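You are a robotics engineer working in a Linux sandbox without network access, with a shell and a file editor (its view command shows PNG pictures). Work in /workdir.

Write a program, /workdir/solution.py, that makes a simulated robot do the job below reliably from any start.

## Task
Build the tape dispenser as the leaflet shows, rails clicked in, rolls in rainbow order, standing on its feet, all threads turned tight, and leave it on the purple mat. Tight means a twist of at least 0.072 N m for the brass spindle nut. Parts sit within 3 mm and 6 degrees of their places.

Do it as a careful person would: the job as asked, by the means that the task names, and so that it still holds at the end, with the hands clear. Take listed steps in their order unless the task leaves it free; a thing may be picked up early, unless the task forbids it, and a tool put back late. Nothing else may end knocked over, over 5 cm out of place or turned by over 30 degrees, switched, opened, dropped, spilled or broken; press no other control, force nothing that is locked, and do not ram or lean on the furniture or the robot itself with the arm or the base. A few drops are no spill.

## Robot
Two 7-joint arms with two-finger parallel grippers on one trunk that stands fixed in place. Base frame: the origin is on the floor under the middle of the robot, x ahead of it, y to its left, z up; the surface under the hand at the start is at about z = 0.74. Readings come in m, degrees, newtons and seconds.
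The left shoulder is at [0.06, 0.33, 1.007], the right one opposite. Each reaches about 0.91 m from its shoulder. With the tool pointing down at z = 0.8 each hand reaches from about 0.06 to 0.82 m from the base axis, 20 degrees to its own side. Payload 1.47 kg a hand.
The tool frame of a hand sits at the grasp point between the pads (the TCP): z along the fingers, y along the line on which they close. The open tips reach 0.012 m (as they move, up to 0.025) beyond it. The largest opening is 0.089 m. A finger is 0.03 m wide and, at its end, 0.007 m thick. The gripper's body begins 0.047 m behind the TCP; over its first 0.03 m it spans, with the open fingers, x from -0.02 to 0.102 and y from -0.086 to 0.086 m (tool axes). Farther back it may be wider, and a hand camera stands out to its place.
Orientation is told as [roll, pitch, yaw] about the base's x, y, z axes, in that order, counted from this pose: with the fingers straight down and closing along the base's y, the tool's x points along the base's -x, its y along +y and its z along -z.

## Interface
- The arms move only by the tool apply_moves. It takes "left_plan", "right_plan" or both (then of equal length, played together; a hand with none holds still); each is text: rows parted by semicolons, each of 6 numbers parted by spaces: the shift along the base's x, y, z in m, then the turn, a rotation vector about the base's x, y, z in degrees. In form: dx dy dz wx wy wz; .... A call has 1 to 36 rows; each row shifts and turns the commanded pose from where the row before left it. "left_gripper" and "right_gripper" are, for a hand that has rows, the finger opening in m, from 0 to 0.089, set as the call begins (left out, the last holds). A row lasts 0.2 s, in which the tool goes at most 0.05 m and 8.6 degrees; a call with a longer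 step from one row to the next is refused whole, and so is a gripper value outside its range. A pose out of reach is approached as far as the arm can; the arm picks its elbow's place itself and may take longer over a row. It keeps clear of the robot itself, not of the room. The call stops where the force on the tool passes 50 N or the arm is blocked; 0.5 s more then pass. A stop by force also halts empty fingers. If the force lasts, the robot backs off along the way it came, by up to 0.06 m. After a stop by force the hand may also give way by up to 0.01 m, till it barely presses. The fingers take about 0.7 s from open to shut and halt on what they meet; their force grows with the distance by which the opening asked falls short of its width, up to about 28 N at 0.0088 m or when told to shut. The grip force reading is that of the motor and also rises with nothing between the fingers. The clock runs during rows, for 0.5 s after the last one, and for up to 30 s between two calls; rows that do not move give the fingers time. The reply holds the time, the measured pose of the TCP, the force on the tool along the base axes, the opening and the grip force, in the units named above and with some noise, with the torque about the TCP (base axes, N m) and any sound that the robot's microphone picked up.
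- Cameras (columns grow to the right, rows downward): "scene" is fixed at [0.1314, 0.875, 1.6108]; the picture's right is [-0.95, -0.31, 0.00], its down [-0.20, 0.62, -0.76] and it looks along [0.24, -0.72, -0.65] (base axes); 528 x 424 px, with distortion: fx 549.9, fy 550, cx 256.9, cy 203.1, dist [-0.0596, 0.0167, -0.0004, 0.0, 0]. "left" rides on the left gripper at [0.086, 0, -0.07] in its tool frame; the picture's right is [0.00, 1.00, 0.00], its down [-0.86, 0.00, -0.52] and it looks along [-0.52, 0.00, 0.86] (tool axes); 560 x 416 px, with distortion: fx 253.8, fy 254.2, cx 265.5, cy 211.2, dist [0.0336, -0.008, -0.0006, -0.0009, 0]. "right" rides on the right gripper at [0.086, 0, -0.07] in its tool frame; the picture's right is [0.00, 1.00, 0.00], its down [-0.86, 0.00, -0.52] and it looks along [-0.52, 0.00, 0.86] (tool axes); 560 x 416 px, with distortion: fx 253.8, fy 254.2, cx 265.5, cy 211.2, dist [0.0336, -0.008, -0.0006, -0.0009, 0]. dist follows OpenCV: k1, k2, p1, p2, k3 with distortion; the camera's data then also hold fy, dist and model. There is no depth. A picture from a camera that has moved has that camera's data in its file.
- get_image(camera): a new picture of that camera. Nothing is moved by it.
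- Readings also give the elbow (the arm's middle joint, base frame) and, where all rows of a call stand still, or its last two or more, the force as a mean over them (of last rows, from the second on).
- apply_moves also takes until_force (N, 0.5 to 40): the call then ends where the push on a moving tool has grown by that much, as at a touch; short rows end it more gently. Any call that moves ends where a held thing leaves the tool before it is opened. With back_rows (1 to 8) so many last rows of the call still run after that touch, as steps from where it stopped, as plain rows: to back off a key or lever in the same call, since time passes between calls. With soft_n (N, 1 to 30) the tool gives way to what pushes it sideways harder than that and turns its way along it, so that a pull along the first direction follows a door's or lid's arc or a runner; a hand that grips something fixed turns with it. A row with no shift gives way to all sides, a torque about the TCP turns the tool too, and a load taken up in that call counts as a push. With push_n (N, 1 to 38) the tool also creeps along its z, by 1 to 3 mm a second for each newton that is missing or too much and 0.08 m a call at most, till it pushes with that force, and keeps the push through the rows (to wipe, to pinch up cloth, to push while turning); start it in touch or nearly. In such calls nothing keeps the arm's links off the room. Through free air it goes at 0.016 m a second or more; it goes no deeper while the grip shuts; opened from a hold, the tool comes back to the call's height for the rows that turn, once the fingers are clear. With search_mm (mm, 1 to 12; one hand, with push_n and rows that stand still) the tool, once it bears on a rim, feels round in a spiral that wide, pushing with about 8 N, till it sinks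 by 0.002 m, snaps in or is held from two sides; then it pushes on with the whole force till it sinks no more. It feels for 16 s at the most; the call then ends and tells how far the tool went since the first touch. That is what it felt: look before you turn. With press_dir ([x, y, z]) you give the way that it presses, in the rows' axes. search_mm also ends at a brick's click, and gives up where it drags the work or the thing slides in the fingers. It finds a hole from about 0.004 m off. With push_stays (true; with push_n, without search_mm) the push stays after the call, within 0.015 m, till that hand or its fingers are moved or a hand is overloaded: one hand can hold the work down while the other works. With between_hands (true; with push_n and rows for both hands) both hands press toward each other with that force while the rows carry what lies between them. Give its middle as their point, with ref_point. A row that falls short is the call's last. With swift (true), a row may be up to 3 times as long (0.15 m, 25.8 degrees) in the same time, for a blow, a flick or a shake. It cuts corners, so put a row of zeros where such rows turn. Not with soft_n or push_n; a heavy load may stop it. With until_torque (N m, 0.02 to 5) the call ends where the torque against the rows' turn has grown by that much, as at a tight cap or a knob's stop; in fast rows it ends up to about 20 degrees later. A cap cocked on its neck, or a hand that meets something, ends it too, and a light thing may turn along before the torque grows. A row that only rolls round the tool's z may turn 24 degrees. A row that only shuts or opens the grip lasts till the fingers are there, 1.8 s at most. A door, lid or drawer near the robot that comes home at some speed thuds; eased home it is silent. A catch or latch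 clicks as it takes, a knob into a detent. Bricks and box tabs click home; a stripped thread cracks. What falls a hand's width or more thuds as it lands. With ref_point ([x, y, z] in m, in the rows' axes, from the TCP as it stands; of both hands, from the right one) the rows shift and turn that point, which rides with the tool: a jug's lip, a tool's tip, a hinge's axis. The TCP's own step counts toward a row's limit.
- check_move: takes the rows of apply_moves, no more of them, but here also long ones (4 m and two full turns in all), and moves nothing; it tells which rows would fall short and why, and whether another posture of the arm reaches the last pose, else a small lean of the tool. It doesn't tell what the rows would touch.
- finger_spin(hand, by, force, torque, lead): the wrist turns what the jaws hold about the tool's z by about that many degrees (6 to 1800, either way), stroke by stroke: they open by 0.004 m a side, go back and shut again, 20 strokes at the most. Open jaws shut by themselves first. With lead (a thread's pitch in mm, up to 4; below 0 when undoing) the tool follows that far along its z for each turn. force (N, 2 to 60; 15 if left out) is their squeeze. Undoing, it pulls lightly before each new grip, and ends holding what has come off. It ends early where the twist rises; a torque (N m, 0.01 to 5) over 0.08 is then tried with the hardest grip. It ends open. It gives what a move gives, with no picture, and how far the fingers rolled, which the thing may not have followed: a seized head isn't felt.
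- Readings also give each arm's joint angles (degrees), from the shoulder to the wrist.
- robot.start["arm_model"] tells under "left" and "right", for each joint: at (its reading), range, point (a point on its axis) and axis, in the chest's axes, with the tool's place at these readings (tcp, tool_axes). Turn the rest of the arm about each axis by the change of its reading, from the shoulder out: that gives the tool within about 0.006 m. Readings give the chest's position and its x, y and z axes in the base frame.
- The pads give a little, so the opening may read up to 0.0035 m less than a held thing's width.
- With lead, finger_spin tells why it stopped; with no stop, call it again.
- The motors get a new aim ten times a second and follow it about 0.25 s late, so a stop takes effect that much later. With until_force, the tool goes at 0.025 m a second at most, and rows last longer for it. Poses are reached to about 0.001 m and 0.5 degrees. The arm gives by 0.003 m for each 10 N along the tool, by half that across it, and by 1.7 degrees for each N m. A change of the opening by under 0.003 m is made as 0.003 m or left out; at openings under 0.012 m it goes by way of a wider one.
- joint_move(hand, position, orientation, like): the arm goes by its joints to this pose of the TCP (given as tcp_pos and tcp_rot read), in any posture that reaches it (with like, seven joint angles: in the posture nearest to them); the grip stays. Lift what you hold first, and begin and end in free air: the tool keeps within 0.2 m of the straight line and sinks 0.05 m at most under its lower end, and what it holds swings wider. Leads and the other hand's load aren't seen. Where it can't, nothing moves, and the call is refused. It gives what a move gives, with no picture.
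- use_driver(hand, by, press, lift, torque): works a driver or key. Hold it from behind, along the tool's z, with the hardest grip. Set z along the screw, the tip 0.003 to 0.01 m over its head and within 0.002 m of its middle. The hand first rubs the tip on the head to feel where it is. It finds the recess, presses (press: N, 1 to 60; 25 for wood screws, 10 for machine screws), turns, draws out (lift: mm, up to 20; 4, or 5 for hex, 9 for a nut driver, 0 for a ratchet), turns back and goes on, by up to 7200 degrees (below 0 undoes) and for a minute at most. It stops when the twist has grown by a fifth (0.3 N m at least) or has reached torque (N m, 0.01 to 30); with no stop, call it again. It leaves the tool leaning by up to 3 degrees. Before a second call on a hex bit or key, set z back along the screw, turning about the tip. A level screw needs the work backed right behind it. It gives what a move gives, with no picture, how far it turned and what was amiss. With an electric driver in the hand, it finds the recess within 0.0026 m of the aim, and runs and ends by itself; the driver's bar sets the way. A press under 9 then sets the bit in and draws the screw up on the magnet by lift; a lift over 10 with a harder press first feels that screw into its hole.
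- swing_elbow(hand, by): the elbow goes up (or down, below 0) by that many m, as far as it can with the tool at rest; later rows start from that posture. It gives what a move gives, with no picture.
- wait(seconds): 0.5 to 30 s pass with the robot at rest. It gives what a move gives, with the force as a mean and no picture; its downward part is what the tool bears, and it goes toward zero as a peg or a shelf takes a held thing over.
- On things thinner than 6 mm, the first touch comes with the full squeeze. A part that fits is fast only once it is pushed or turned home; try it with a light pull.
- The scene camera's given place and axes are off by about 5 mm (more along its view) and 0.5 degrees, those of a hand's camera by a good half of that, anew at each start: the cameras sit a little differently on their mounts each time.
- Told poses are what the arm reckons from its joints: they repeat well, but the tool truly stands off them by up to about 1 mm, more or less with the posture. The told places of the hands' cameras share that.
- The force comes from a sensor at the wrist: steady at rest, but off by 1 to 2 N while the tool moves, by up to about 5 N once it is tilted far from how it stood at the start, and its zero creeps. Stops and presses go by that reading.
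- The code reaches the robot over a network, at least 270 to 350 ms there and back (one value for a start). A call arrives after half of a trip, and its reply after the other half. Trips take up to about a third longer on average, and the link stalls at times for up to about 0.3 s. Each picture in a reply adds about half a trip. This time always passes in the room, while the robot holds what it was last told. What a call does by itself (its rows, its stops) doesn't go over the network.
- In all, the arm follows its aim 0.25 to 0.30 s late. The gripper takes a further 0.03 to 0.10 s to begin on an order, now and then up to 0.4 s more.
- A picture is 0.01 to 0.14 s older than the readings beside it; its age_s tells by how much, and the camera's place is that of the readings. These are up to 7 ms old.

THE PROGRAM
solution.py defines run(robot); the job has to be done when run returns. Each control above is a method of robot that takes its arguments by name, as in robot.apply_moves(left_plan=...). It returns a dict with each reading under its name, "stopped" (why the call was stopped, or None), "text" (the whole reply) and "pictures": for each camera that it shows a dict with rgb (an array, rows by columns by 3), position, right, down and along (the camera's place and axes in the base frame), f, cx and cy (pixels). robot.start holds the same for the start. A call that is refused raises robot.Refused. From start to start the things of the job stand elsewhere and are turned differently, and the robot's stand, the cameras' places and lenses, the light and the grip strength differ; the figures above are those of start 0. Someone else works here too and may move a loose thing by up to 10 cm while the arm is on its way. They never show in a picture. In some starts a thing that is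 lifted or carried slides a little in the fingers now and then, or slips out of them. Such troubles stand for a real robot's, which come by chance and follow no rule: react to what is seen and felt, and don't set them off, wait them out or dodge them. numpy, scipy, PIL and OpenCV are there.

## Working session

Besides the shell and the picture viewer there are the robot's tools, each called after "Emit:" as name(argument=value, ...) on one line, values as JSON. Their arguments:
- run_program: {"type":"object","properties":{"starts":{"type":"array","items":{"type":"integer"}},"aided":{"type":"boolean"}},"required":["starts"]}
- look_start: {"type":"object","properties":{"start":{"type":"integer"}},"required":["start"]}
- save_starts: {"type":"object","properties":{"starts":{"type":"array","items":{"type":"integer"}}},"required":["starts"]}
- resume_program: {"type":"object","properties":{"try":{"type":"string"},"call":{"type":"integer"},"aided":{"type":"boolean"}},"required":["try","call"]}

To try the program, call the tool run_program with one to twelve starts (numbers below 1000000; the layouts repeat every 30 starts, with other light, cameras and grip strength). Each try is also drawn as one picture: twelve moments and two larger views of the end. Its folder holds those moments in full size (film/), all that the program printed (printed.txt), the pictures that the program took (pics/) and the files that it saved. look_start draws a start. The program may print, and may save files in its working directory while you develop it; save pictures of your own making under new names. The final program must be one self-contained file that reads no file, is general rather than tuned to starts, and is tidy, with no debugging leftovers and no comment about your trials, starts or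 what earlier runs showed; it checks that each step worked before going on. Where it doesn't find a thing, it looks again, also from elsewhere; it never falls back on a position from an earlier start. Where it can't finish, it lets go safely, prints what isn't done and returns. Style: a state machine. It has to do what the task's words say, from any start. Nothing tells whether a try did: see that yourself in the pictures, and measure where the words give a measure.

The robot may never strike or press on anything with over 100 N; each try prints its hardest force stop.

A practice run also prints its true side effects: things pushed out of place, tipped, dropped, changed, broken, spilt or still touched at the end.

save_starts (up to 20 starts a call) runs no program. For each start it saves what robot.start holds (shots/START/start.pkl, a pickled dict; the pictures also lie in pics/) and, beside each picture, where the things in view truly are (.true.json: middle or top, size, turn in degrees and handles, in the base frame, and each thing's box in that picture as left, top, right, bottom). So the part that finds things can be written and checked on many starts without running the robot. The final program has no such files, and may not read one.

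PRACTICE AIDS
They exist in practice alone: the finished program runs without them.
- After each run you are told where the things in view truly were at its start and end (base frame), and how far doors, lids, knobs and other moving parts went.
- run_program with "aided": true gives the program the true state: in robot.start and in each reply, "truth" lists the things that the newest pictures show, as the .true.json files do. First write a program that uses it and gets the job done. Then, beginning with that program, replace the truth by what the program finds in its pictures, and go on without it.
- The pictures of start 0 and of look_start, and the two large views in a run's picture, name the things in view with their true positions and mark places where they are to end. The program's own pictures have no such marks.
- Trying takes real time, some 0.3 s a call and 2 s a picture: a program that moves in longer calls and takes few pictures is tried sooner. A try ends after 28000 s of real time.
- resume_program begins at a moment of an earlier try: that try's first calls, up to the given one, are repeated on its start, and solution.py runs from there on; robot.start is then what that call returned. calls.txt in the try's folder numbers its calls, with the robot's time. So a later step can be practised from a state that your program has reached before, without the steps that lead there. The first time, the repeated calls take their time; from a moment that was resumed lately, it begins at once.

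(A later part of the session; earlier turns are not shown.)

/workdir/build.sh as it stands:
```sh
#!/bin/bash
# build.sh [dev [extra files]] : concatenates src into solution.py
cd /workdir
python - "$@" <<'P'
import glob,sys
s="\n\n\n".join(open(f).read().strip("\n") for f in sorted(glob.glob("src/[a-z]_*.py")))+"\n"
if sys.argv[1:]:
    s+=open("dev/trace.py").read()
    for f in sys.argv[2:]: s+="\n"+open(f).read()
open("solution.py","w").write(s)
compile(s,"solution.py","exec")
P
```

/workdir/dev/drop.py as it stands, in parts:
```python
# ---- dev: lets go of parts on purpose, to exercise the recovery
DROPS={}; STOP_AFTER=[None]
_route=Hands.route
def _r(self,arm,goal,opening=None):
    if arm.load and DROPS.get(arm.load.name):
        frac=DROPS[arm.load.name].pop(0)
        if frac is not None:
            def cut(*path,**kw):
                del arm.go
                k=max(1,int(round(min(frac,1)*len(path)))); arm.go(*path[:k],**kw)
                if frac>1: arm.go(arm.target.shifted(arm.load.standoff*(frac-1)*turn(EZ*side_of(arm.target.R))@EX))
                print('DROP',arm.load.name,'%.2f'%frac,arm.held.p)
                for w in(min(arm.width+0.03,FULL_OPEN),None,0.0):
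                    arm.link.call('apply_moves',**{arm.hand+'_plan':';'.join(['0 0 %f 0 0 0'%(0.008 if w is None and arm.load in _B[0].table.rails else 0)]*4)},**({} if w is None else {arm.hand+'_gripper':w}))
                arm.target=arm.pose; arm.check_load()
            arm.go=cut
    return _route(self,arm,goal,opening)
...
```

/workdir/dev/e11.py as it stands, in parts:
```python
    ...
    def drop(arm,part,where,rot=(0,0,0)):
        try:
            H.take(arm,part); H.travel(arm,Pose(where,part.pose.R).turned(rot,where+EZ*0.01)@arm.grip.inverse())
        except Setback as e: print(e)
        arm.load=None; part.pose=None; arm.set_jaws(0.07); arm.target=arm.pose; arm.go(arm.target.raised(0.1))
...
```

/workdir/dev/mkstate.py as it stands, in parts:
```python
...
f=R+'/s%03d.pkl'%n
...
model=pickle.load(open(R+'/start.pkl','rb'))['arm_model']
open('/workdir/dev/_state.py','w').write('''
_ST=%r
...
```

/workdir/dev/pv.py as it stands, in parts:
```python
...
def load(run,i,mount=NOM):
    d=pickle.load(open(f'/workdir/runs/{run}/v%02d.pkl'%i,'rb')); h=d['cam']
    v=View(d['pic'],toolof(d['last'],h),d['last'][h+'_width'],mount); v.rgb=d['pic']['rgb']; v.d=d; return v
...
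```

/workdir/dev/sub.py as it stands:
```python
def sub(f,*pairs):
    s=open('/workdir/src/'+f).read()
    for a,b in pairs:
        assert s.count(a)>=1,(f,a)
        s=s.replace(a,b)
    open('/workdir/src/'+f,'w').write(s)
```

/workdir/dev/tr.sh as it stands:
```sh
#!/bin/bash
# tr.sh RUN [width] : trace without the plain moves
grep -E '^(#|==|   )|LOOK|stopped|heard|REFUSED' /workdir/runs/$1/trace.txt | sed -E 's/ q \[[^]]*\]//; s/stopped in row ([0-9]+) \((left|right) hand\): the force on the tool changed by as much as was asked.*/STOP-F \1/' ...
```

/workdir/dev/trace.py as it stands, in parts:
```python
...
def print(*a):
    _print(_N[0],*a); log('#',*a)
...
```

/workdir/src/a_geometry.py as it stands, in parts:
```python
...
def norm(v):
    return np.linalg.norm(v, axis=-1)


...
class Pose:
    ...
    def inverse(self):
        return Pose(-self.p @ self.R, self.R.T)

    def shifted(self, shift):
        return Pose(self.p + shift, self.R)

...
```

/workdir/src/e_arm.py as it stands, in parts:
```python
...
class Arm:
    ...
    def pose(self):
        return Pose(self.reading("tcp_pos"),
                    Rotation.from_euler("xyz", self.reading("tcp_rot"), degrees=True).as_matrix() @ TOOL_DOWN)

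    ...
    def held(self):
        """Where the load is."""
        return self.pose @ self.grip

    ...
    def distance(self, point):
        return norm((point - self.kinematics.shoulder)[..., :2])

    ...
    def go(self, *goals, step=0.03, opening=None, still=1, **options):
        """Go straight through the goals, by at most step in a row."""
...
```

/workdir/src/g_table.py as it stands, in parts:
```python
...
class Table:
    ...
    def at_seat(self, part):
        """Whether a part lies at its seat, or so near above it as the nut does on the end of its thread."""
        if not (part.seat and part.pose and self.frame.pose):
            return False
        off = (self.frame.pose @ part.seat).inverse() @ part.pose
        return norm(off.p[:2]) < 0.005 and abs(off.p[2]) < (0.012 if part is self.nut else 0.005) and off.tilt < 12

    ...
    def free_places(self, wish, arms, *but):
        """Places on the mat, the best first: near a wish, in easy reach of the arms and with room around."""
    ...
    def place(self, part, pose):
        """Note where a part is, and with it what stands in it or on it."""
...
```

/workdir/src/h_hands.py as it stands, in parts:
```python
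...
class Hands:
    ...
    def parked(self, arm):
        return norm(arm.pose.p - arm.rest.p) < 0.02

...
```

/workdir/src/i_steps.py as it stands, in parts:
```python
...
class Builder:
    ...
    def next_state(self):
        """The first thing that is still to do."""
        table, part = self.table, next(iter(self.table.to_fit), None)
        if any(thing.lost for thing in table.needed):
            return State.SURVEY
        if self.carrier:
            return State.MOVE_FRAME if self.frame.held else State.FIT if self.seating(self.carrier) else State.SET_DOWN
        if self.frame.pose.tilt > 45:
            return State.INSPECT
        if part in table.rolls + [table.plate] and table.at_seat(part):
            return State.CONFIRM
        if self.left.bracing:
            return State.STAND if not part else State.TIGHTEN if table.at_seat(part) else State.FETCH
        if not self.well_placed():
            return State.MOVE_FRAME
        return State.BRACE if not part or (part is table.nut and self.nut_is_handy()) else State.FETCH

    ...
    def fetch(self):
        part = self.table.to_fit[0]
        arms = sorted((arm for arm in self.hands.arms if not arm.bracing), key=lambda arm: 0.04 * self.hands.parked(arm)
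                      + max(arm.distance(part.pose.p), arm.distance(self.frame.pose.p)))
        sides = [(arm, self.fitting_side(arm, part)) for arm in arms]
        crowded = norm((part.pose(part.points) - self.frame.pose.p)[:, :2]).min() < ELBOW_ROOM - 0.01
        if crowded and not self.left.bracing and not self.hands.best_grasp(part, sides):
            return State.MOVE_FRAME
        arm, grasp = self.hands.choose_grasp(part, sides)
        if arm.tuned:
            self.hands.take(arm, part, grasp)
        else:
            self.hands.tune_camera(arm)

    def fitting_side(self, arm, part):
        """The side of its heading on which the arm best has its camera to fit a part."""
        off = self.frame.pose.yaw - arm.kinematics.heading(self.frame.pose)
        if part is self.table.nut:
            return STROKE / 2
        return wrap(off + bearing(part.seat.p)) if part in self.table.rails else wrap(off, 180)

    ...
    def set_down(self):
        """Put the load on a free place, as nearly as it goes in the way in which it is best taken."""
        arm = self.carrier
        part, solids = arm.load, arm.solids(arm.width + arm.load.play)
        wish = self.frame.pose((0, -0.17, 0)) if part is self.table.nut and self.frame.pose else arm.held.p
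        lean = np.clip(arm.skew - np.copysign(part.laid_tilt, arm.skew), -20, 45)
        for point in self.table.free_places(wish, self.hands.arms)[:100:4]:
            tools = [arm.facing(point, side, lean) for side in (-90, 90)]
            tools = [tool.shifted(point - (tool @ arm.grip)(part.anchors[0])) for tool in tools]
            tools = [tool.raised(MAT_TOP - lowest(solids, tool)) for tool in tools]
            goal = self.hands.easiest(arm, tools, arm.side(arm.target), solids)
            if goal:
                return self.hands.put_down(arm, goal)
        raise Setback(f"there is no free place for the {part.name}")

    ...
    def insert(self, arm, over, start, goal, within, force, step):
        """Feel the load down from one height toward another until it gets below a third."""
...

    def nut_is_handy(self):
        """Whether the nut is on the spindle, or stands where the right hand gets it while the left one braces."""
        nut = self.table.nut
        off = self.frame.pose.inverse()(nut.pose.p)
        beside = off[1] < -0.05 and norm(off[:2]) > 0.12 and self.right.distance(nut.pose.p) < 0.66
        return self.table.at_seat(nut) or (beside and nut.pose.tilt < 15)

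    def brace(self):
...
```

Emit:
run_program(starts=[32,34,35,37], aided=true)

```text
start 32: the program ran to its end; ended at 1115 s after 493 calls; force stops 0; side effects: none; picture: runs/028_start32/film.png
truly, at the start (base frame, m): purple mat top [0.493, -0.088, 0.752], turned -89.0 degrees; dispenser frame middle [0.538, -0.09, 0.822], turned -89.0 degrees; red washi roll middle [0.495, 0.047, 0.759], turned 91.0 degrees; orange washi roll middle [0.577, 0.188, 0.759], turned 91.0 degrees; yellow washi roll middle [0.492, 0.187, 0.759], turned 91.0 degrees; green washi roll middle [0.58, 0.048, 0.759], turned 91.0 degrees; teal washi roll middle [0.579, 0.118, 0.759], turned 91.0 degrees; blue washi roll middle [0.491, 0.257, 0.759], turned 91.0 degrees; purple washi roll middle [0.576, 0.258, 0.759], turned 91.0 degrees; end plate middle [0.492, -0.271, 0.758], turned -89.0 degrees; tape rail middle [0.612, -0.308, 0.819], turned 91.0 degrees; tape rail middle [0.614, -0.364, 0.819], turned 91.0 degrees; brass spindle nut middle [0.504, -0.388, 0.759], turned 91.0 degrees; black washi roll middle [0.494, 0.117, 0.759], turned 91.0 degrees; purple project board middle [0.493, -0.088, 0.764], turned -89.0 degrees
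truly, at the end (base frame, m): purple mat top [0.493, -0.088, 0.752], turned -89.0 degrees; dispenser frame middle [0.447, -0.102, 0.822], turned -120.0 degrees; red washi roll middle [0.449, -0.099, 0.771], turned -32.0 degrees; orange washi roll middle [0.448, -0.099, 0.786], turned -13.0 degrees; yellow washi roll middle [0.448, -0.099, 0.801], turned 61.0 degrees; green washi roll middle [0.449, -0.1, 0.816], turned 62.0 degrees; teal washi roll middle [0.448, -0.099, 0.831], turned 68.0 degrees; blue washi roll middle [0.449, -0.098, 0.846], turned 39.0 degrees; end plate middle [0.448, -0.102, 0.878], turned -120.0 degrees; tape rail middle [0.47, -0.129, 0.819], turned 120.0 degrees; tape rail middle [0.413, -0.096, 0.819], turned 130.0 degrees; brass spindle nut middle [0.392, 0.03, 0.759], turned -38.0 degrees; letter e peg middle [0.67, -0.592, 0.764], turned 0.0 degrees
43 The first rail is on.
58 The second rail is on.
67 DROP red roll 0.80 [ 0.4413 -0.0783  0.9099]
70 Setback: the red roll slipped out of the fingers.
93 The red roll is on.
107 DROP orange roll 0.84 [ 0.4539 -0.0541  0.91  ]
110 Setback: the orange roll slipped out of the fingers.
134 The orange roll is on.
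145 DROP yellow roll 1.24 [ 0.4415 -0.0934  0.909 ]
148 Setback: the yellow roll slipped out of the fingers.
153 The yellow roll is on.
170 The green roll is on.
180 DROP teal roll 1.80 [ 0.4461 -0.0979  0.909 ]
183 Setback: the teal roll slipped out of the fingers.
188 The teal roll is on.
199 DROP blue roll 1.22 [ 0.4395 -0.0959  0.9097]
202 Setback: the blue roll slipped out of the fingers.
207 The blue roll is on.
217 DROP purple roll 0.58 [0.4944 0.0515 0.7942]
220 Setback: the purple roll slipped out of the fingers.
239 The purple roll is on.
262 The end plate is on.
279 DROP nut 0.79 [ 0.4692 -0.1393  0.9146]
282 Setback: the nut slipped out of the fingers.
355 Setback: the nut slipped out of the fingers.
493 Not done: fit the nut, see the dispenser stand on its feet.

start 34: the program ran to its end; ended at 902 s after 402 calls; force stops 0; side effects: none; picture: runs/028_start34/film.png
truly, at the start (base frame, m): purple mat top [0.402, -0.011, 0.752], turned -90.0 degrees; dispenser frame middle [0.447, -0.014, 0.822], turned -90.0 degrees; red washi roll middle [0.407, 0.124, 0.759], turned 90.0 degrees; orange washi roll middle [0.492, 0.264, 0.759], turned 90.0 degrees; yellow washi roll middle [0.407, 0.264, 0.759], turned 90.0 degrees; green washi roll middle [0.492, 0.124, 0.759], turned 90.0 degrees; teal washi roll middle [0.492, 0.194, 0.759], turned 90.0 degrees; blue washi roll middle [0.407, 0.334, 0.759], turned 90.0 degrees; purple washi roll middle [0.492, 0.334, 0.759], turned 90.0 degrees; end plate middle [0.397, -0.194, 0.758], turned -90.0 degrees; tape rail middle [0.517, -0.233, 0.819], turned 90.0 degrees; tape rail middle [0.517, -0.289, 0.819], turned 90.0 degrees; brass spindle nut middle [0.407, -0.311, 0.759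], turned 90.0 degrees; purple project board middle [0.402, -0.011, 0.764], turned -90.0 degrees; black washi roll middle [0.407, 0.194, 0.759], turned 90.0 degrees; dispenser leaflet middle [0.76, -0.104, 0.873], turned -87.0 degrees
truly, at the end (base frame, m): purple mat top [0.402, -0.011, 0.752], turned -90.0 degrees; dispenser frame middle [0.447, -0.014, 0.779], turned 78.0 degrees; red washi roll middle [0.446, 0.036, 0.781], turned -179.0 degrees; orange washi roll middle [0.447, 0.021, 0.781], turned 0.0 degrees; yellow washi roll middle [0.446, 0.006, 0.781], turned 0.0 degrees; green washi roll middle [0.447, -0.009, 0.781], turned 1.0 degrees; teal washi roll middle [0.447, -0.024, 0.781], turned 1.0 degrees; blue washi roll middle [0.447, -0.039, 0.781], turned 1.0 degrees; purple washi roll middle [0.447, -0.054, 0.78], turned 1.0 degrees; end plate middle [0.447, -0.07, 0.779], turned 100.0 degrees; tape rail middle [0.48, -0.011, 0.767], turned -179.0 degrees; tape rail middle [0.414, -0.011, 0.767], turned -179.0 degrees; brass spindle nut middle [0.448, -0.083, 0.781], turned -179.0 degrees; black washi roll middle [0.407, 0.194, 0.759], turned 90.0 degrees
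27 The first rail is on.
43 The second rail is on.
58 DROP red roll 0.77 [0.4266 0.0201 0.9105]
61 Setback: the red roll slipped out of the fingers.
80 The red roll is on.
96 The orange roll is on.
106 DROP yellow roll 1.85 [ 0.4439 -0.0105  0.9097]
109 Setback: the yellow roll slipped out of the fingers.
113 The yellow roll is on.
122 DROP green roll 0.87 [ 0.4316 -0.011   0.9102]
125 Setback: the green roll slipped out of the fingers.
163 The green roll is on.
172 DROP teal roll 0.61 [0.4535 0.0629 0.8858]
175 Setback: the teal roll slipped out of the fingers.
196 The teal roll is on.
205 DROP blue roll 0.50 [0.4188 0.1607 0.7849]
208 Setback: the blue roll slipped out of the fingers.
228 The blue roll is on.
235 Setback: the purple roll is not between the fingers.
247 DROP purple roll 0.72 [0.4461 0.0511 0.91  ]
250 Setback: the purple roll slipped out of the fingers.
268 The purple roll is on.
285 The end plate is on.
303 DROP nut 1.24 [ 0.4574 -0.0116  0.9096]
306 Setback: the nut slipped out of the fingers.
392 The nut is on.
402 Done: the dispenser stands on its feet on the mat.

start 35: the program ran to its end; ended at 984 s after 448 calls; force stops 0; side effects: none; picture: runs/028_start35/film.png
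truly, at the start (base frame, m): purple mat top [0.394, -0.038, 0.752], turned -93.0 degrees; dispenser frame middle [0.438, -0.043, 0.822], turned -93.0 degrees; red washi roll middle [0.405, 0.097, 0.759], turned 87.0 degrees; orange washi roll middle [0.497, 0.232, 0.759], turned 87.0 degrees; yellow washi roll middle [0.412, 0.237, 0.759], turned 87.0 degrees; green washi roll middle [0.49, 0.093, 0.759], turned 87.0 degrees; teal washi roll middle [0.494, 0.162, 0.759], turned 87.0 degrees; blue washi roll middle [0.416, 0.306, 0.759], turned 87.0 degrees; purple washi roll middle [0.5, 0.302, 0.759], turned 87.0 degrees; end plate middle [0.379, -0.22, 0.758], turned -93.0 degrees; tape rail middle [0.497, -0.265, 0.819], turned 87.0 degrees; tape rail middle [0.495, -0.321, 0.819], turned 87.0 degrees; brass spindle nut middle [0.384, -0.338, 0.759], turned 87.0 degrees; purple project board middle [0.394, -0.038, 0.764], turned -93.0 degrees; black washi roll middle [0.409, 0.167, 0.759], turned 87.0 degrees; dispenser leaflet middle [0.75, -0.052, 0.873], turned -100.0 degrees
truly, at the end (base frame, m): purple mat top [0.394, -0.038, 0.752], turned -93.0 degrees; dispenser frame middle [0.44, -0.042, 0.822], turned -93.0 degrees; red washi roll middle [0.44, -0.039, 0.771], turned 73.0 degrees; orange washi roll middle [0.44, -0.04, 0.786], turned 48.0 degrees; yellow washi roll middle [0.44, -0.04, 0.801], turned 55.0 degrees; green washi roll middle [0.441, -0.04, 0.816], turned 74.0 degrees; teal washi roll middle [0.44, -0.039, 0.831], turned 52.0 degrees; blue washi roll middle [0.44, -0.038, 0.846], turned 52.0 degrees; purple washi roll middle [0.44, -0.038, 0.861], turned -38.0 degrees; end plate middle [0.44, -0.043, 0.878], turned -93.0 degrees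; tape rail middle [0.406, -0.053, 0.819], turned 136.0 degrees; brass spindle nut middle [0.311, 0.05, 0.759], turned 136.0 degrees; letter b peg middle [0.528, -0.613, 0.764], turned -180.0 degrees; letter e peg middle [0.57, -0.592, 0.764], turned 0.0 degrees; black washi roll middle [0.409, 0.167, 0.759], turned 87.0 degrees; letter r peg middle [0.612, -0.613, 0.764], turned -90.0 degrees
30 The first rail is on.
45 The second rail is on.
62 The red roll is on.
83 The orange roll is on.
99 The yellow roll is on.
117 The green roll is on.
126 DROP teal roll 0.83 [ 0.4312 -0.0195  0.908 ]
129 Setback: the teal roll slipped out of the fingers.
147 The teal roll is on.
163 The blue roll is on.
172 DROP purple roll 0.81 [0.4335 0.005  0.9104]
175 Setback: the purple roll slipped out of the fingers.
195 The purple roll is on.
219 The end plate is on.
236 DROP nut 0.79 [ 0.4446 -0.0823  0.9108]
239 Setback: the nut slipped out of the fingers.
448 Not done: fit the nut, see the dispenser stand on its feet.

start 37: the program ran to its end; ended at 1191 s after 543 calls; force stops 0; side effects: none; picture: runs/028_start37/film.png
truly, at the start (base frame, m): purple mat top [0.478, -0.099, 0.752], turned -91.0 degrees; dispenser frame middle [0.523, -0.103, 0.822], turned -91.0 degrees; red washi roll middle [0.485, 0.036, 0.759], turned 89.0 degrees; orange washi roll middle [0.573, 0.174, 0.759], turned 89.0 degrees; yellow washi roll middle [0.488, 0.176, 0.759], turned 89.0 degrees; green washi roll middle [0.57, 0.034, 0.759], turned 89.0 degrees; teal washi roll middle [0.572, 0.104, 0.759], turned 89.0 degrees; blue washi roll middle [0.489, 0.246, 0.759], turned 89.0 degrees; purple washi roll middle [0.574, 0.244, 0.759], turned 89.0 degrees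; end plate middle [0.469, -0.282, 0.758], turned -91.0 degrees; tape rail middle [0.589, -0.323, 0.819], turned 89.0 degrees; tape rail middle [0.587, -0.379, 0.819], turned 89.0 degrees; brass spindle nut middle [0.477, -0.399, 0.759], turned 89.0 degrees; black washi roll middle [0.487, 0.106, 0.759], turned 89.0 degrees; purple project board middle [0.478, -0.099, 0.764], turned -91.0 degrees
truly, at the end (base frame, m): dispenser frame middle [0.431, -0.106, 0.822], turned -116.0 degrees; red washi roll middle [0.433, -0.104, 0.771], turned 42.0 degrees; orange washi roll middle [0.433, -0.102, 0.786], turned 14.0 degrees; yellow washi roll middle [0.433, -0.103, 0.801], turned -150.0 degrees; green washi roll middle [0.432, -0.104, 0.816], turned 92.0 degrees; teal washi roll middle [0.433, -0.103, 0.831], turned 74.0 degrees; blue washi roll middle [0.432, -0.102, 0.846], turned 49.0 degrees; end plate middle [0.431, -0.105, 0.878], turned -117.0 degrees; tape rail middle [0.455, -0.131, 0.819], turned 124.0 degrees; tape rail middle [0.396, -0.102, 0.819], turned -49.0 degrees; brass spindle nut middle [0.379, 0.031, 0.759], turned -92.0 degrees; letter b peg middle [0.628, -0.663, 0.764], turned -180.0 degrees
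43 The first rail is on.
50 Setback: the second rail slipped out of the fingers.
75 Setback: the second rail has not clicked in.
96 The second rail is on.
106 DROP red roll 1.09 [ 0.4197 -0.0939  0.9089]
109 Setback: the red roll slipped out of the fingers.
127 The red roll is on.
142 DROP orange roll 1.02 [ 0.4172 -0.0951  0.9092]
145 Setback: the orange roll slipped out of the fingers.
165 The orange roll is on.
175 DROP yellow roll 0.89 [ 0.4216 -0.0742  0.9089]
178 Setback: the yellow roll slipped out of the fingers.
198 The yellow roll is on.
208 DROP green roll 1.82 [ 0.4279 -0.1011  0.9099]
211 Setback: the green roll slipped out of the fingers.
215 The green roll is on.
226 DROP teal roll 1.97 [ 0.4301 -0.1023  0.9086]
229 Setback: the teal roll slipped out of the fingers.
234 The teal roll is on.
245 DROP blue roll 1.99 [ 0.4292 -0.1012  0.9087]
248 Setback: the blue roll slipped out of the fingers.
253 The blue roll is on.
264 DROP purple roll 1.97 [ 0.4301 -0.1031  0.9096]
267 Setback: the purple roll slipped out of the fingers.
272 The purple roll is on.
288 The end plate is on.
306 DROP nut 1.46 [ 0.4394 -0.1009  0.9081]
309 Setback: the nut slipped out of the fingers.
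543 Not done: fit the nut, see the dispenser stand on its feet.
```

```bash
cd /workdir && dev/tr.sh 028_start35 150 | sed -n '/DROP nut/,+62p' | grep -v LOOK
```

```text
# DROP nut 0.79 [ 0.4446 -0.0823  0.9108]
237 t469 apply r 4 {'right_gripper': 0.0521} [0.4451, -0.0826, 0.9403] [-0.1, 0.1, -8.8] F [0.9, 0.2, 0.6] T [-0.04, 0.14, 0.0] w 0.052 0.0  ['heard: 
# Setback: the nut slipped out of the fingers.
== RECOVER after call 239 t473 cpu 21
== SURVEY after call 241 t477 cpu 21
   settle nut True 0.95 0.88  [ 0.4446 -0.0829  0.752 ] err [ 0.3 -0.1  0. ] tilt 0/0.0
== FETCH after call 244 t487 cpu 21
   settle nut True 0.87 0.93 0.87 raw 0.93 moved [-0.1 -0.1  0. ] err [ 0.4 -0.1  0. ] tilt 0/0.0
   settle nut True 0.84 raw 0.90 moved [ 0.  -0.  -0.1] err [ 0.4 -0.1  0.1] tilt 0/0.3
== SET_DOWN after call 252 t504 cpu 23
255 t518 apply r 12 {'until_force': 4} [0.3043, 0.0533, 0.7847] [0.0, -20.1, -33.4] F [0.9, -0.2, 1.0] T [0.05, 0.2, -0.02] w 0.0221 27.5 STOP-F 12
== SURVEY after call 257 t521 cpu 24
   settle nut True 0.84 0.88 0.63  [0.3074 0.0522 0.7488] err [ 0.4 -0.6  3.2] tilt 0/4.7
== FETCH after call 259 t527 cpu 24
   settle nut True 0.87 0.94 0.87 raw 0.93 moved [ 0.8 -1.   3.2] err [-0.3 -0.1  0. ] tilt 0/0.0
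   settle nut True 0.87 0.94 0.87 raw 0.93 moved [0.2 0.  0. ] err [-0.4 -0.1  0. ] tilt 0/0.0
== SET_DOWN after call 267 t544 cpu 25
269 t550 apply r 12 {'until_force': 4} [0.312, 0.0505, 0.7818] [0.0, 0.2, -33.4] F [0.6, -0.3, 1.0] T [0.0, 0.1, 0.01] w 0.0213 27.6 STOP-F 12
== SURVEY after call 271 t554 cpu 25
   settle nut True 0.82 0.86 0.69  [0.3101 0.0523 0.7485] err [-0.3  0.   3.5] tilt 0/2.8
== FETCH after call 273 t560 cpu 25
   settle nut True 0.86 0.92 0.85 raw 0.92 moved [ 0.4 -0.8  3.5] err [-0.6  0.5  0. ] tilt 0/0.0
   settle nut True 0.86 0.92 0.86 raw 0.92 moved [0.1 0.2 0. ] err [-0.7  0.4  0. ] tilt 0/0.0
== SET_DOWN after call 281 t577 cpu 26
283 t583 apply r 12 {'until_force': 4} [0.3085, 0.051, 0.781] [-0.1, -0.3, -33.2] F [0.7, 0.0, 0.8] T [0.03, 0.1, 0.0] w 0.0208 27.8 STOP-F 12
== SURVEY after call 285 t587 cpu 26
   settle nut True 0.83 0.85 0.67  [0.3079 0.0516 0.748 ] err [ 0.5 -1.2  4. ] tilt 0/5.1
== FETCH after call 287 t592 cpu 26
   settle nut True 0.90 0.89 0.86 raw 0.96 moved [ 1.2 -1.4  5. ] err [ 0.3 -0.4 -1. ] tilt 0/4.9
   settle nut True 0.85 0.90 0.85 raw 0.91 moved [ 0.3  0.1 -1.1] err [-0.5 -0.3  0. ] tilt 0/0.0
== SET_DOWN after call 295 t610 cpu 27
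297 t616 apply r 12 {'until_force': 4} [0.3072, 0.0513, 0.7794] [0.1, 0.1, -33.1] F [0.4, 0.0, 1.4] T [0.02, 0.09, 0.0] w 0.0213 27.6 STOP-F 11
== SURVEY after call 299 t620 cpu 27
   settle nut True 0.96 0.92  [0.3083 0.0505 0.752 ] err [ 0.6 -0.5  0. ] tilt 0/0.0
== FETCH after call 301 t625 cpu 27
   settle nut True 0.86 0.91 0.86 raw 0.92 moved [ 0.6 -0.1  0. ] err [ 0.1 -0.4  0. ] tilt 0/0.0
   settle nut True 0.87 0.93 0.87 raw 0.93 moved [0.1 0.  0. ] err [-0.  -0.5  0. ] tilt 0/0.0
== SET_DOWN after call 309 t643 cpu 28
311 t649 apply r 12 {'until_force': 4} [0.3105, 0.0496, 0.7807] [0.1, 0.0, -33.6] F [1.0, -0.6, 1.2] T [0.06, 0.19, 0.0] w 0.0216 28.3 STOP-F 12
== SURVEY after call 313 t653 cpu 28
   settle nut True 0.94 0.89 0.62  [0.3102 0.0499 0.752 ] err [-0.3  0.1  0. ] tilt 0/0.0
== FETCH after call 315 t659 cpu 28
   settle nut True 0.87 0.93 0.87 raw 0.93 moved [ 0.2 -0.1  0. ] err [-0.5  0.2  0. ] tilt 0/0.0
   settle nut True 0.88 0.92 0.87 raw 0.94 moved [-0.2 -0.4  0. ] err [-0.3  0.5  0. ] tilt 0/0.0
== SET_DOWN after call 323 t676 cpu 29
```

```bash
cd /workdir && for r in 32 34 37; do echo "## $r"; dev/tr.sh 028_start$r 130 | sed -n '/DROP nut/,+75p' | grep -E 'settle nut|gauge|^#|SET_DOWN|BRACE' | head -24; done
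```

```text
## 32
# DROP nut 0.79 [ 0.4692 -0.1393  0.9146]
# Setback: the nut slipped out of the fingers.
   settle nut True 0.65 0.65  [ 0.4704 -0.1393  0.8819] err [-1.9 -0.2  2.1] tilt 0/6.2
   settle nut True 0.73 0.78 0.72 raw 0.79 moved [-1.5 -1.   2.1] err [-1.   0.3  0. ] tilt 0/0.0
== SET_DOWN after call 293 t639 cpu 35
   settle nut True 0.95 0.89  [0.3901 0.0308 0.752 ] err [-1.2  0.2  0. ] tilt 0/0.0
   settle nut True 0.87 0.92 0.87 raw 0.93 moved [ 0.1 -0.   0. ] err [-1.3  0.2  0. ] tilt 0/0.0
   settle nut True 0.85 0.91 0.85 raw 0.91 moved [ 0.1 -0.3  0. ] err [-1.4  0.5  0. ] tilt 0/0.0
== SET_DOWN after call 308 t675 cpu 36
   settle nut False    
   settle nut True 0.95 0.92 0.81  [0.3894 0.0319 0.752 ] err [-0.4  0.1  0. ] tilt 0/0.0
   settle nut True 0.87 0.92 0.87 raw 0.93 moved [ 0.7 -0.   0. ] err [-1.2  0.1  0. ] tilt 0/0.0
   settle nut True 0.85 0.91 0.86 raw 0.91 moved [ 0.6 -0.4  0. ] err [-1.7  0.5  0. ] tilt 0/0.0
== SET_DOWN after call 326 t720 cpu 37
   settle nut True 0.91 0.87  [0.3894 0.0302 0.752 ] err [-0.5 -0.2  0. ] tilt 0/0.0
   settle nut True 0.87 0.91 0.87 raw 0.93 moved [ 0.7 -0.3  0. ] err [-1.2  0.1  0. ] tilt 0/0.0
   settle nut True 0.84 0.88 0.84 raw 0.90 moved [ 0.8 -0.1  0. ] err [-2.   0.2  0. ] tilt 0/0.0
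== SET_DOWN after call 340 t753 cpu 38
   settle nut True 0.81 0.86  [0.3864 0.0327 0.7479] err [0.4 0.3 4.1] tilt 0/0.7
   settle nut True 0.88 0.91 0.88 raw 0.94 moved [-0.5 -0.6  4.1] err [1.1 0.9 0. ] tilt 0/0.0
   settle nut True 0.86 0.92 0.86 raw 0.92 moved [ 0.  -0.1  0. ] err [1.1 1.  0. ] tilt 0/0.0
== SET_DOWN after call 354 t786 cpu 39
# Setback: the nut slipped out of the fingers.
   settle nut False    
## 34
# DROP nut 1.24 [ 0.4574 -0.0116  0.9096]
# Setback: the nut slipped out of the fingers.
   settle nut True 0.82 0.66 0.63  [ 0.4567 -0.0125  0.8929] err [ 0.8  0.7 -4.3] tilt 29/23.1
   settle nut True 0.75 0.72 raw 0.81 moved [-0.5  1.  -3.1] err [ 1.2 -0.3 -1.1] tilt 29/24.0
== SET_DOWN after call 317 t632 cpu 31
   settle nut True 0.87 0.82  [ 0.3704 -0.1609  0.752 ] err [ 0.5 -0.1  0. ] tilt 0/0.0
== BRACE after call 323 t647 cpu 31
   settle nut True 0.91 0.97 0.91 raw 0.97 moved [-0.  0.  0.] err [ 0.5 -0.1  0. ] tilt 0/0.0
   settle nut True 0.90 0.96 0.90 raw 0.96 moved [ 0.1 -0.1  0. ] err [0.4 0.  0. ] tilt 0/0.0
   gauge nut 0.98 1.00 1.00 1.00 0.98 0.46 85 [-0.2 -0.1 -0.2] [ 0.  -0.1  0. ] err [0.  0.5 0.1] tilt 0/0.2
# The nut is on.
# Done: the dispenser stands on its feet on the mat.
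## 37
# DROP nut 1.46 [ 0.4394 -0.1009  0.9081]
# Setback: the nut slipped out of the fingers.
   settle nut True 0.76 0.63  [ 0.4467 -0.0977  0.8886] err [ 0.8  0.7 -1.5] tilt 25/12.8
   settle nut True 0.00 0.81 0.80 raw 0.61 moved [-9.5 -0.6  3.4] err [ 2.6  0.5 -1.2] tilt 25/62.3
   settle nut True 0.62 raw 0.68 moved [ 0.5 -0.1 -0.4] err [ 2.1  0.5 -0.7] tilt 25/62.8
   settle nut True 0.57 0.78 raw 0.63 moved [ 4.8 -0.3 -3.8] err [ 0.7  0.6 -0.1] tilt 25/25.2
   settle nut True 0.64 raw 0.70 moved [-0.3 -0.2 -0.1] err [0.9 0.7 0.1] tilt 25/26.3
== SET_DOWN after call 326 t697 cpu 38
   settle nut False    
   settle nut True 0.94 0.88 0.74  [0.3821 0.0279 0.752 ] err [-0.2  1.1  0. ] tilt 0/0.0
   settle nut True 0.88 0.92 0.88 raw 0.94 moved [-0.2  0.4  0. ] err [0.  0.7 0. ] tilt 0/0.0
   settle nut True 0.87 0.92 0.87 raw 0.93 moved [-0.1 -0.   0. ] err [0.1 0.7 0. ] tilt 0/0.0
== SET_DOWN after call 342 t730 cpu 40
   settle nut False    
   settle nut True 0.95 0.89 0.81  [0.3808 0.0284 0.752 ] err [0.1 0.6 0. ] tilt 0/0.0
   settle nut True 0.89 0.95 0.89 raw 0.95 moved [-0.   0.3  0. ] err [0.1 0.3 0. ] tilt 0/0.0
   settle nut True 0.87 0.93 0.86 raw 0.93 moved [0.1 0.1 0. ] err [-0.   0.3  0. ] tilt 0/0.0
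== SET_DOWN after call 358 t763 cpu 41
   settle nut False    
   settle nut True 0.96 0.90 0.69  [0.3797 0.0302 0.752 ] err [0.2 0.8 0. ] tilt 0/0.0
   settle nut True 0.86 0.93 0.86 raw 0.92 moved [-0.3  0.1  0. ] err [0.6 0.7 0. ] tilt 0/0.0
   settle nut True 0.85 0.91 0.85 raw 0.91 moved [0.2 0.2 0. ] err [0.4 0.5 0. ] tilt 0/0.0
== SET_DOWN after call 374 t797 cpu 42
   settle nut True 0.90 0.85  [0.38   0.0284 0.752 ] err [0.9 1.6 0. ] tilt 0/0.0
```

```bash
cd /workdir && dev/tr.sh 028_start37 190 | sed -n '/first rail is on/,/second rail is on/p' | grep -v LOOK; sed -n '/^4[6-9] /p;/^5[01] /p;/^6[6-9] /p;/^7[0-6] /p' runs/028_start37/trace.txt | sed -E 's/ q \[[^]]*\]//' | cut -c1-200
```

```text
# The first rail is on.
== FETCH after call 43 t91 cpu 4
   settle rail block True 0.94 raw 0.94 moved [ 0.1 -1.5  0. ] (unseen)
== FIT after call 49 t106 cpu 5
50 t109 apply r 21 {} [0.4341, -0.1575, 0.9664] [0.3, -0.3, -11.5] F [-0.1, 0.7, 0.8] T [-0.11, 0.0, 0.0] w 0.0 22.2 stopped in row 14 (right hand): the held thing left the tool; the command
# Setback: the second rail slipped out of the fingers.
== RECOVER after call 50 t109 cpu 5
== SURVEY after call 50 t109 cpu 5
   settle second rail True 1.00 0.94  [ 0.4309 -0.2774  0.758 ] err [ 0.3  2.3 -0.2] tilt 90/90.0
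== FETCH after call 52 t115 cpu 6
   settle second rail True 0.91 0.97 0.96 raw 0.97 moved [-0.7  1.2  0. ] err [ 0.7  0.8 -0.2] tilt 90/90.0
   settle second rail True 0.85 0.91 0.91 raw 0.91 moved [ 0.2 -0.1  0. ] err [ 0.5  0.9 -0.2] tilt 90/90.0
== FIT after call 60 t134 cpu 10
   gauge second rail 0.95 0.95 0.88 0.94 0.69 0.59 119 [-0.6 -0.2 -0.6] [-0.3  0.   0.3] err [0.2 0.9 0.7] tilt 1/0.7
   settle frame True 0.93 raw 0.93 moved [ 2.2 -0.8  0. ] err [ 0.2  0.4 -0.5] tilt 0/0.0 yaw -29.0/-29.0
# Setback: the second rail has not clicked in.
== RECOVER after call 75 t162 cpu 11
== SURVEY after call 76 t164 cpu 11
   settle second rail True 0.98 0.98 0.96  [ 0.3942 -0.0985  0.764 ] err [ 1.   0.6 -7. ] tilt 0/0.0
== FETCH after call 78 t170 cpu 12
   settle second rail True 0.91 1.00 0.99 raw 0.97 moved [ 0.8  0.2 -6.2] err [ 1.1  0.2 -0.8] tilt 0/0.8
== FIT after call 84 t186 cpu 13
   gauge second rail 1.00 0.99 1.00 0.54 0.88 0.82 97 [-0.1 -0.1  0.2] [-0.3 -0.  -0. ] err [ 0.8 -0.  -0.6] tilt 1/0.4
   settle frame True 0.97 raw 0.97 moved [-0.6 -0.3  0. ] err [ 0.7 -0.3 -0.5] tilt 0/0.0 yaw -27.0/-27.3
94 t200 apply r 2 {} [0.3974, -0.0978, 0.8638] [-0.1, -0.7, -2.3] F [-2.6, -3.4, 20.2] T [-0.26, 0.12, 0.01] w 0.0115 28.0  ['heard: snap']
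# The second rail is on.
46 t100 apply r 2 {} [0.5871, -0.38, 0.9013] [0.1, -0.2, -44.9] F [0.2, 0.2, -0.3] T [-0.03, 0.03, 0.01] w 0.0288 0.0  
47 t102 apply r 7 {'until_force': 8} [0.5874, -0.3799, 0.8667] [0.1, -0.2, -44.9] F [0.3, 0.3, -0.1] T [-0.05, 0.04, 0.01] w 0.0288 0.0  
48 t104 apply r 4 {'right_gripper': 0.0} [0.5873, -0.3799, 0.8663] [0.1, -0.2, -44.9] F [0.0, 0.4, -0.2] T [-0.05, 0.02, 0.01] w 0.0115 27.8  
49 t106 apply r 2 {} [0.5871, -0.3799, 0.8766] [0.1, -0.2, -44.9] F [0.3, 0.4, -0.4] T [-0.05, 0.04, 0.0] w 0.0115 27.7  
50 t109 apply r 21 {} [0.4341, -0.1575, 0.9664] [0.3, -0.3, -11.5] F [-0.1, 0.7, 0.8] T [-0.11, 0.0, 0.0] w 0.0 22.2 stopped in row 14 (right hand): the held thing left the tool; the commanded pose is
51 t115 apply r 25 {'right_gripper': 0.089} [0.3754, -0.1401, 1.0194] [0.2, 16.9, -179.8] F [0.2, 0.4, -0.2] T [-0.06, 0.01, -0.01] w 0.0889 0.0  
66 t148 apply r 2 {} [0.371, -0.0985, 0.8619] [-0.6, -45.1, 1.6] F [0.0, 0.1, -0.5] T [-0.01, -0.04, 0.0] w 0.0115 28.2  
67 t150 apply r 8 {'until_force': 8} [0.3712, -0.0982, 0.8521] [-0.5, -45.4, 1.5] F [0.0, -0.3, 3.5] T [-0.01, -0.08, 0.01] w 0.0115 27.5  
68 t152 apply r 4 {} [0.3729, -0.0967, 0.8513] [-0.3, -46.2, 1.3] F [-0.2, -1.0, 13.2] T [-0.07, -0.34, -0.01] w 0.0115 27.8  
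69 t153 apply r 2 {} [0.3739, -0.096, 0.8508] [-0.2, -46.5, 1.3] F [0.2, -1.0, 16.9] T [-0.06, -0.43, 0.01] w 0.0115 27.8  
70 t154 apply r 2 {} [0.3747, -0.0955, 0.8501] [-0.1, -46.7, 1.2] F [0.6, -0.7, 18.7] T [-0.07, -0.48, 0.0] w 0.0119 27.9  
71 t156 apply r 2 {} [0.375, -0.0958, 0.8481] [-0.1, -46.8, 1.2] F [0.7, -0.8, 18.9] T [-0.06, -0.49, 0.02] w 0.0119 27.8  
72 t157 apply r 2 {} [0.3751, -0.0957, 0.8465] [-0.1, -46.8, 1.2] F [0.9, -0.5, 18.9] T [-0.09, -0.48, -0.02] w 0.0115 27.7  
73 t158 apply r 2 {} [0.3749, -0.0955, 0.8442] [-0.1, -46.8, 1.2] F [0.7, -1.0, 18.7] T [-0.08, -0.52, 0.01] w 0.0119 27.8  
74 t160 apply r 3 {} [0.3715, -0.0974, 0.8452] [-0.4, -45.5, 1.5] F [0.9, 0.4, 3.4] T [0.02, -0.14, 0.0] w 0.0115 28.4  
75 t162 apply r 4 {'right_gripper': 0.0195} [0.3714, -0.0973, 0.8453] [-0.4, -45.5, 1.6] F [0.2, 0.0, -0.3] T [0.0, -0.01, -0.01] w 0.0194 0.0  
76 t164 apply r 5 {} [0.3278, -0.0997, 0.8852] [-0.9, -45.2, 1.5] F [0.4, 0.0, -0.3] T [0.01, 0.01, 0.01] w 0.0194 0.1  
```

```bash
cd /workdir && dev/tr.sh 028_start34 150 | sed -n '/DROP green/,/green roll is on/p' | grep -v LOOK;  dev/tr.sh 028_start34 190 | sed -n '/blue roll is on/,/DROP purple/p'; sed -n '/^23[2-5] /p' runs/028_start34/trace.txt | sed -E 's/ q \[[^]]*\]//' | cut -c1-200
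```

```text
# DROP green roll 0.87 [ 0.4316 -0.011   0.9102]
# Setback: the green roll slipped out of the fingers.
== RECOVER after call 125 t258 cpu 13
== SURVEY after call 125 t258 cpu 13
   settle green roll True 0.78 0.89 0.85  [0.4138 0.0644 0.772 ] err [0.5 0.8 0. ] tilt 90/90.0
== FETCH after call 127 t260 cpu 13
   settle green roll True 0.91 0.97 0.95 raw 0.97 moved [0.2 0.2 0. ] err [0.3 0.7 0. ] tilt 90/90.0
   settle green roll True 0.82 0.89 0.88 raw 0.88 moved [-0.   0.2  0. ] err [0.3 0.5 0. ] tilt 90/90.0
== SET_DOWN after call 135 t276 cpu 15
137 t283 apply l 12 {'until_force': 4} [0.3053, 0.0654, 0.786] [0.0, -20.0, 43.9] F [0.3, 0.4, 0.2] T [0.01, -0.01, 0.0] w 0.04 28.0 STOP-F 12
== SURVEY after call 139 t287 cpu 15
   settle green roll True 0.99 0.93 0.91  [0.3065 0.0663 0.752 ] err [ 0.5  0.7 -0.5] tilt 180/0.0
== FETCH after call 141 t292 cpu 15
   settle green roll True 0.85 0.86 0.84 raw 0.91 moved [0.4 0.2 0. ] err [ 0.1  0.5 -0.5] tilt 180/0.0
   settle green roll True 0.85 0.89 0.86 raw 0.91 moved [-0.7  0.   0. ] err [ 0.8  0.4 -0.5] tilt 180/0.0
== FIT after call 149 t306 cpu 16
   gauge green roll 0.95 0.97 0.97 0.97 0.96 0.40 165 [ 0.4 -0.  -0.7] [-0.   0.1 -0. ] err [ 0.2  0.9 -0.1] tilt 180/0.4
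   settle frame True 0.86 raw 0.86 moved [0.4 0.1 0. ] err [-0.   1.3 -0.5] tilt 0/0.0 yaw 0.0/0.1
154 t315 apply l 14 {'until_force': 5} [0.4481, -0.0116, 0.8956] [0.1, 0.1, -179.6] F [0.0, 0.0, 0.2] T [0.0, 0.02, 0.0] w 0.0392 27.1 STOP-F 5
157 t319 apply l 14 {'until_force': 5} [0.4489, -0.012, 0.8957] [0.0, 0.1, -179.6] F [-0.1, 0.3, 0.1] T [-0.02, 0.03, 0.01] w 0.0392 27.3 STOP-F 4
== CONFIRM after call 161 t327 cpu 17
   settle green roll True 0.96 raw 0.96 moved [-0.1 -0.2  1.8] err [-0.9  0.5 -2.3] tilt 180/0.1
# The green roll is on.
# The blue roll is on.
   settle frame True 0.84 raw 0.84 moved [-0.2 -0.2  0. ] err [ 0.8  1.2 -0.5] tilt 0/0.0 yaw 1.0/0.4
== FETCH after call 228 t449 cpu 23
230 LOOK left None 
   settle purple roll True 0.90 raw 0.90 moved [ 0.1 -0.1  0. ] err [-0.9  1.3 -0.5] tilt 0/0.0
232 LOOK left None 
   settle purple roll True 0.83 raw 0.83 moved [-0.6 -0.2  0. ] err [-0.2  1.6 -0.5] tilt 0/0.0
# Setback: the purple roll is not between the fingers.
== RECOVER after call 235 t462 cpu 23
== SURVEY after call 236 t464 cpu 23
238 LOOK left None 
   settle purple roll True 0.89 0.85 0.85  [0.4978 0.262  0.752 ] err [-0.8 -1.  -0.5] tilt 0/0.0
== FETCH after call 238 t466 cpu 24
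240 LOOK left None 
   settle purple roll True 0.83 0.92 0.87 raw 0.89 moved [-1.  -1.9  0. ] err [ 0.3  0.9 -0.5] tilt 0/0.0
242 LOOK left None 
   settle purple roll True 0.85 0.90 0.85 raw 0.91 moved [-0.4 -0.1  0. ] err [ 0.7  1.  -0.5] tilt 0/0.0
== FIT after call 246 t480 cpu 25
# DROP purple roll 0.72 [0.4461 0.0511 0.91  ]
232 LOOK left None 
233 t458 apply l 1 {} [0.4917, 0.333, 0.8135] [0.2, 0.2, -135.1] F [0.0, 0.2, 0.1] T [-0.04, 0.02, 0.0] w 0.0544 0.1  
234 t460 apply l 7 {'until_force': 8} [0.4921, 0.3333, 0.7784] [0.2, 0.2, -135.1] F [0.0, 0.3, 0.2] T [-0.05, 0.02, -0.01] w 0.0544 0.0  
235 t462 apply l 4 {'left_gripper': 0.0} [0.4922, 0.3333, 0.7786] [0.2, 0.2, -135.1] F [0.0, 0.5, 0.1] T [-0.08, 0.02, -0.01] w 0.0 19.6  
```

```bash
cd /workdir && cat > /tmp/s2.py <<'E'
import sys; sys.path.insert(0,'/workdir/dev')
from sub import sub
sub('i_steps.py',
('''        wish = self.frame.pose((0, -0.17, 0)) if part is self.table.nut and self.frame.pose else arm.held.p
        lean = np.clip(arm.skew - np.copysign(part.laid_tilt, arm.skew), -20, 45)
        for point in self.table.free_places(wish, self.hands.arms)[:100:4]:
''','''        places = self.table.free_places(arm.held.p, self.hands.arms)
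        if part is self.table.nut and arm is self.right and self.frame.pose:
            places = [point for point in self.table.free_places(arm.held.p, [arm]) if self.is_handy(point, 0.015)]
        lean = np.clip(arm.skew - np.copysign(part.laid_tilt, arm.skew), -20, 45)
        for point in places[:100:4]:
'''),
('''    def nut_is_handy(self):
        """Whether the nut is on the spindle, or stands where the right hand gets it while the left one braces."""
        nut = self.table.nut
        off = self.frame.pose.inverse()(nut.pose.p)
        beside = off[1] < -0.05 and norm(off[:2]) > 0.12 and self.right.distance(nut.pose.p) < 0.66
        return self.table.at_seat(nut) or (beside and nut.pose.tilt < 15)
''','''    def is_handy(self, point, margin=0.0):
        """Whether the right hand gets to a point on the mat while the left one braces the frame."""
        off = self.frame.pose.inverse()(point)
        return min(-0.05 - off[1], norm(off[:2]) - 0.12, 0.66 - self.right.distance(point)) > margin

    def nut_is_ready(self):
        """Whether the nut is on the spindle, or stands upright in a handy place."""
        nut = self.table.nut
        return self.table.at_seat(nut) or (self.is_handy(nut.pose.p) and nut.pose.tilt < 15)
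'''),
('self.nut_is_handy()','self.nut_is_ready()'),
('''        arms = sorted((arm for arm in self.hands.arms if not arm.bracing), key=lambda arm: 0.04 * self.hands.parked(arm)
                      + max(arm.distance(part.pose.p), arm.distance(self.frame.pose.p)))
        sides = [(arm, self.fitting_side(arm, part)) for arm in arms]
''','''
        def effort(arm):
            stretch = max(arm.distance(part.pose.p), arm.distance(self.frame.pose.p))
            return stretch + 0.04 * self.hands.parked(arm) + (part is self.table.nut and arm is self.left)

        sides = [(arm, self.fitting_side(arm, part)) for arm in sorted(self.hands.arms, key=effort) if not arm.bracing]
'''))
E
python /tmp/s2.py; cat runs/028_start35/calls.txt | sed -n '215,222p'; grep -n '^==' runs/028_start3[257]/trace.txt | awk -F'call ' '{print $0}' | grep -A0 -E 'BRACE' | head; cat dev/mkstate.py
```

```text
215 417.9 s apply_moves
216 421.2 s apply_moves
217 423.1 s apply_moves
218 424.9 s apply_moves
219 425.3 s get_image
220 429.7 s apply_moves
221 434.2 s apply_moves
222 434.6 s get_image
runs/028_start32/trace.txt:424:== BRACE after call 262 t561 cpu 32
--
runs/028_start35/trace.txt:355:== BRACE after call 219 t425 cpu 19
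--
runs/028_start37/trace.txt:466:== BRACE after call 288 t604 cpu 35
# mkstate.py RUN N : writes dev/_state.py with restore(robot) for resume_program at call N (a state boundary sNNN.pkl)
import pickle,glob,sys,os,numpy as np
run,n=sys.argv[1],int(sys.argv[2]); R=glob.glob('/workdir/runs/%s*'%run)[0]
f=R+'/s%03d.pkl'%n
if not os.path.exists(f): f=R+'/v%03d.pkl'%n
d=pickle.load(open(f,'rb'))
def plain(x):
    if isinstance(x,dict): return {k:plain(v) for k,v in x.items()}
    if isinstance(x,(tuple,list)): return [plain(v) for v in x]
    if isinstance(x,np.ndarray): return np.round(x.astype(float),8).tolist()
    if isinstance(x,np.generic): return x.item()
    return x
model=pickle.load(open(R+'/start.pkl','rb'))['arm_model']
open('/workdir/dev/_state.py','w').write('''
_ST=%r
_MODEL=%r
def restore(robot):
    robot.start['arm_model']=_MODEL
    _N[0]=%d
    b=Builder(robot); t=b.table; t.mat=np.array(_ST['mat'],np.float32)
    P=lambda x: x and Pose(*x)
    names={p.name:p for p in t.parts}; b.approved=P(_ST['approved'])
    for k in _ST['fitted']: t.attach(names[k])
    for p in t.parts: p.pose=P(_ST['parts'][p.name]); p.last_seen=P(_ST['seen'][p.name]); p.stray=p.name in _ST['stray']
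    t.racked={p:o for p,o in t.racked.items() if p.name in _ST['racked']}
    for a in b.hands.arms:
        s=_ST['arms'][a.hand]
        a.mount,a.tuned,a.load,a.grip,a.bracing,a.target=P(s['mount']),s['tuned'],s['load'] and names[s['load']],P(s['grip']),s['bracing'],P(s['target'])
        a.span=s['span']
        if a.load: a.load.held=True
    return b
def run(robot):
    restore(robot).run(State[%r])
'''%(plain(d['state']),plain(model),n,d.get('next','recover').upper()))
print(d.get('next'))
```

```bash
cd /workdir && python - <<'E'
s=open('dev/drop.py').read()
s=s.replace("if arm.load and DROPS.get(arm.load.name):","if arm.load and DROPS.get(arm.load.name) and (ANY[0] or any(f.name=='fit' for f in _tb.extract_stack())):")
s=s.replace("DROPS={};","ANY=[False]; _rng=np.random.default_rng(5); DROPS={};")
s=s.replace("                print('DROP'","                if frac>0.7: arm.go(arm.target.shifted(np.r_[_rng.normal(0,0.003,2),0]))\n                print('DROP'")
open('dev/drop.py','w').write(s)
E
cat > dev/d3.py <<'E'
MOST_VISITS=80
def plan(rng):
    DROPS['nut']=[0.79,0.88,0.95,1.0,1.3,1.6,2.0,0.7]
E
python dev/mkstate.py 028_start35 219 && ./build.sh dev dev/_state.py dev/drop.py dev/d3.py
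```

```text
brace
```

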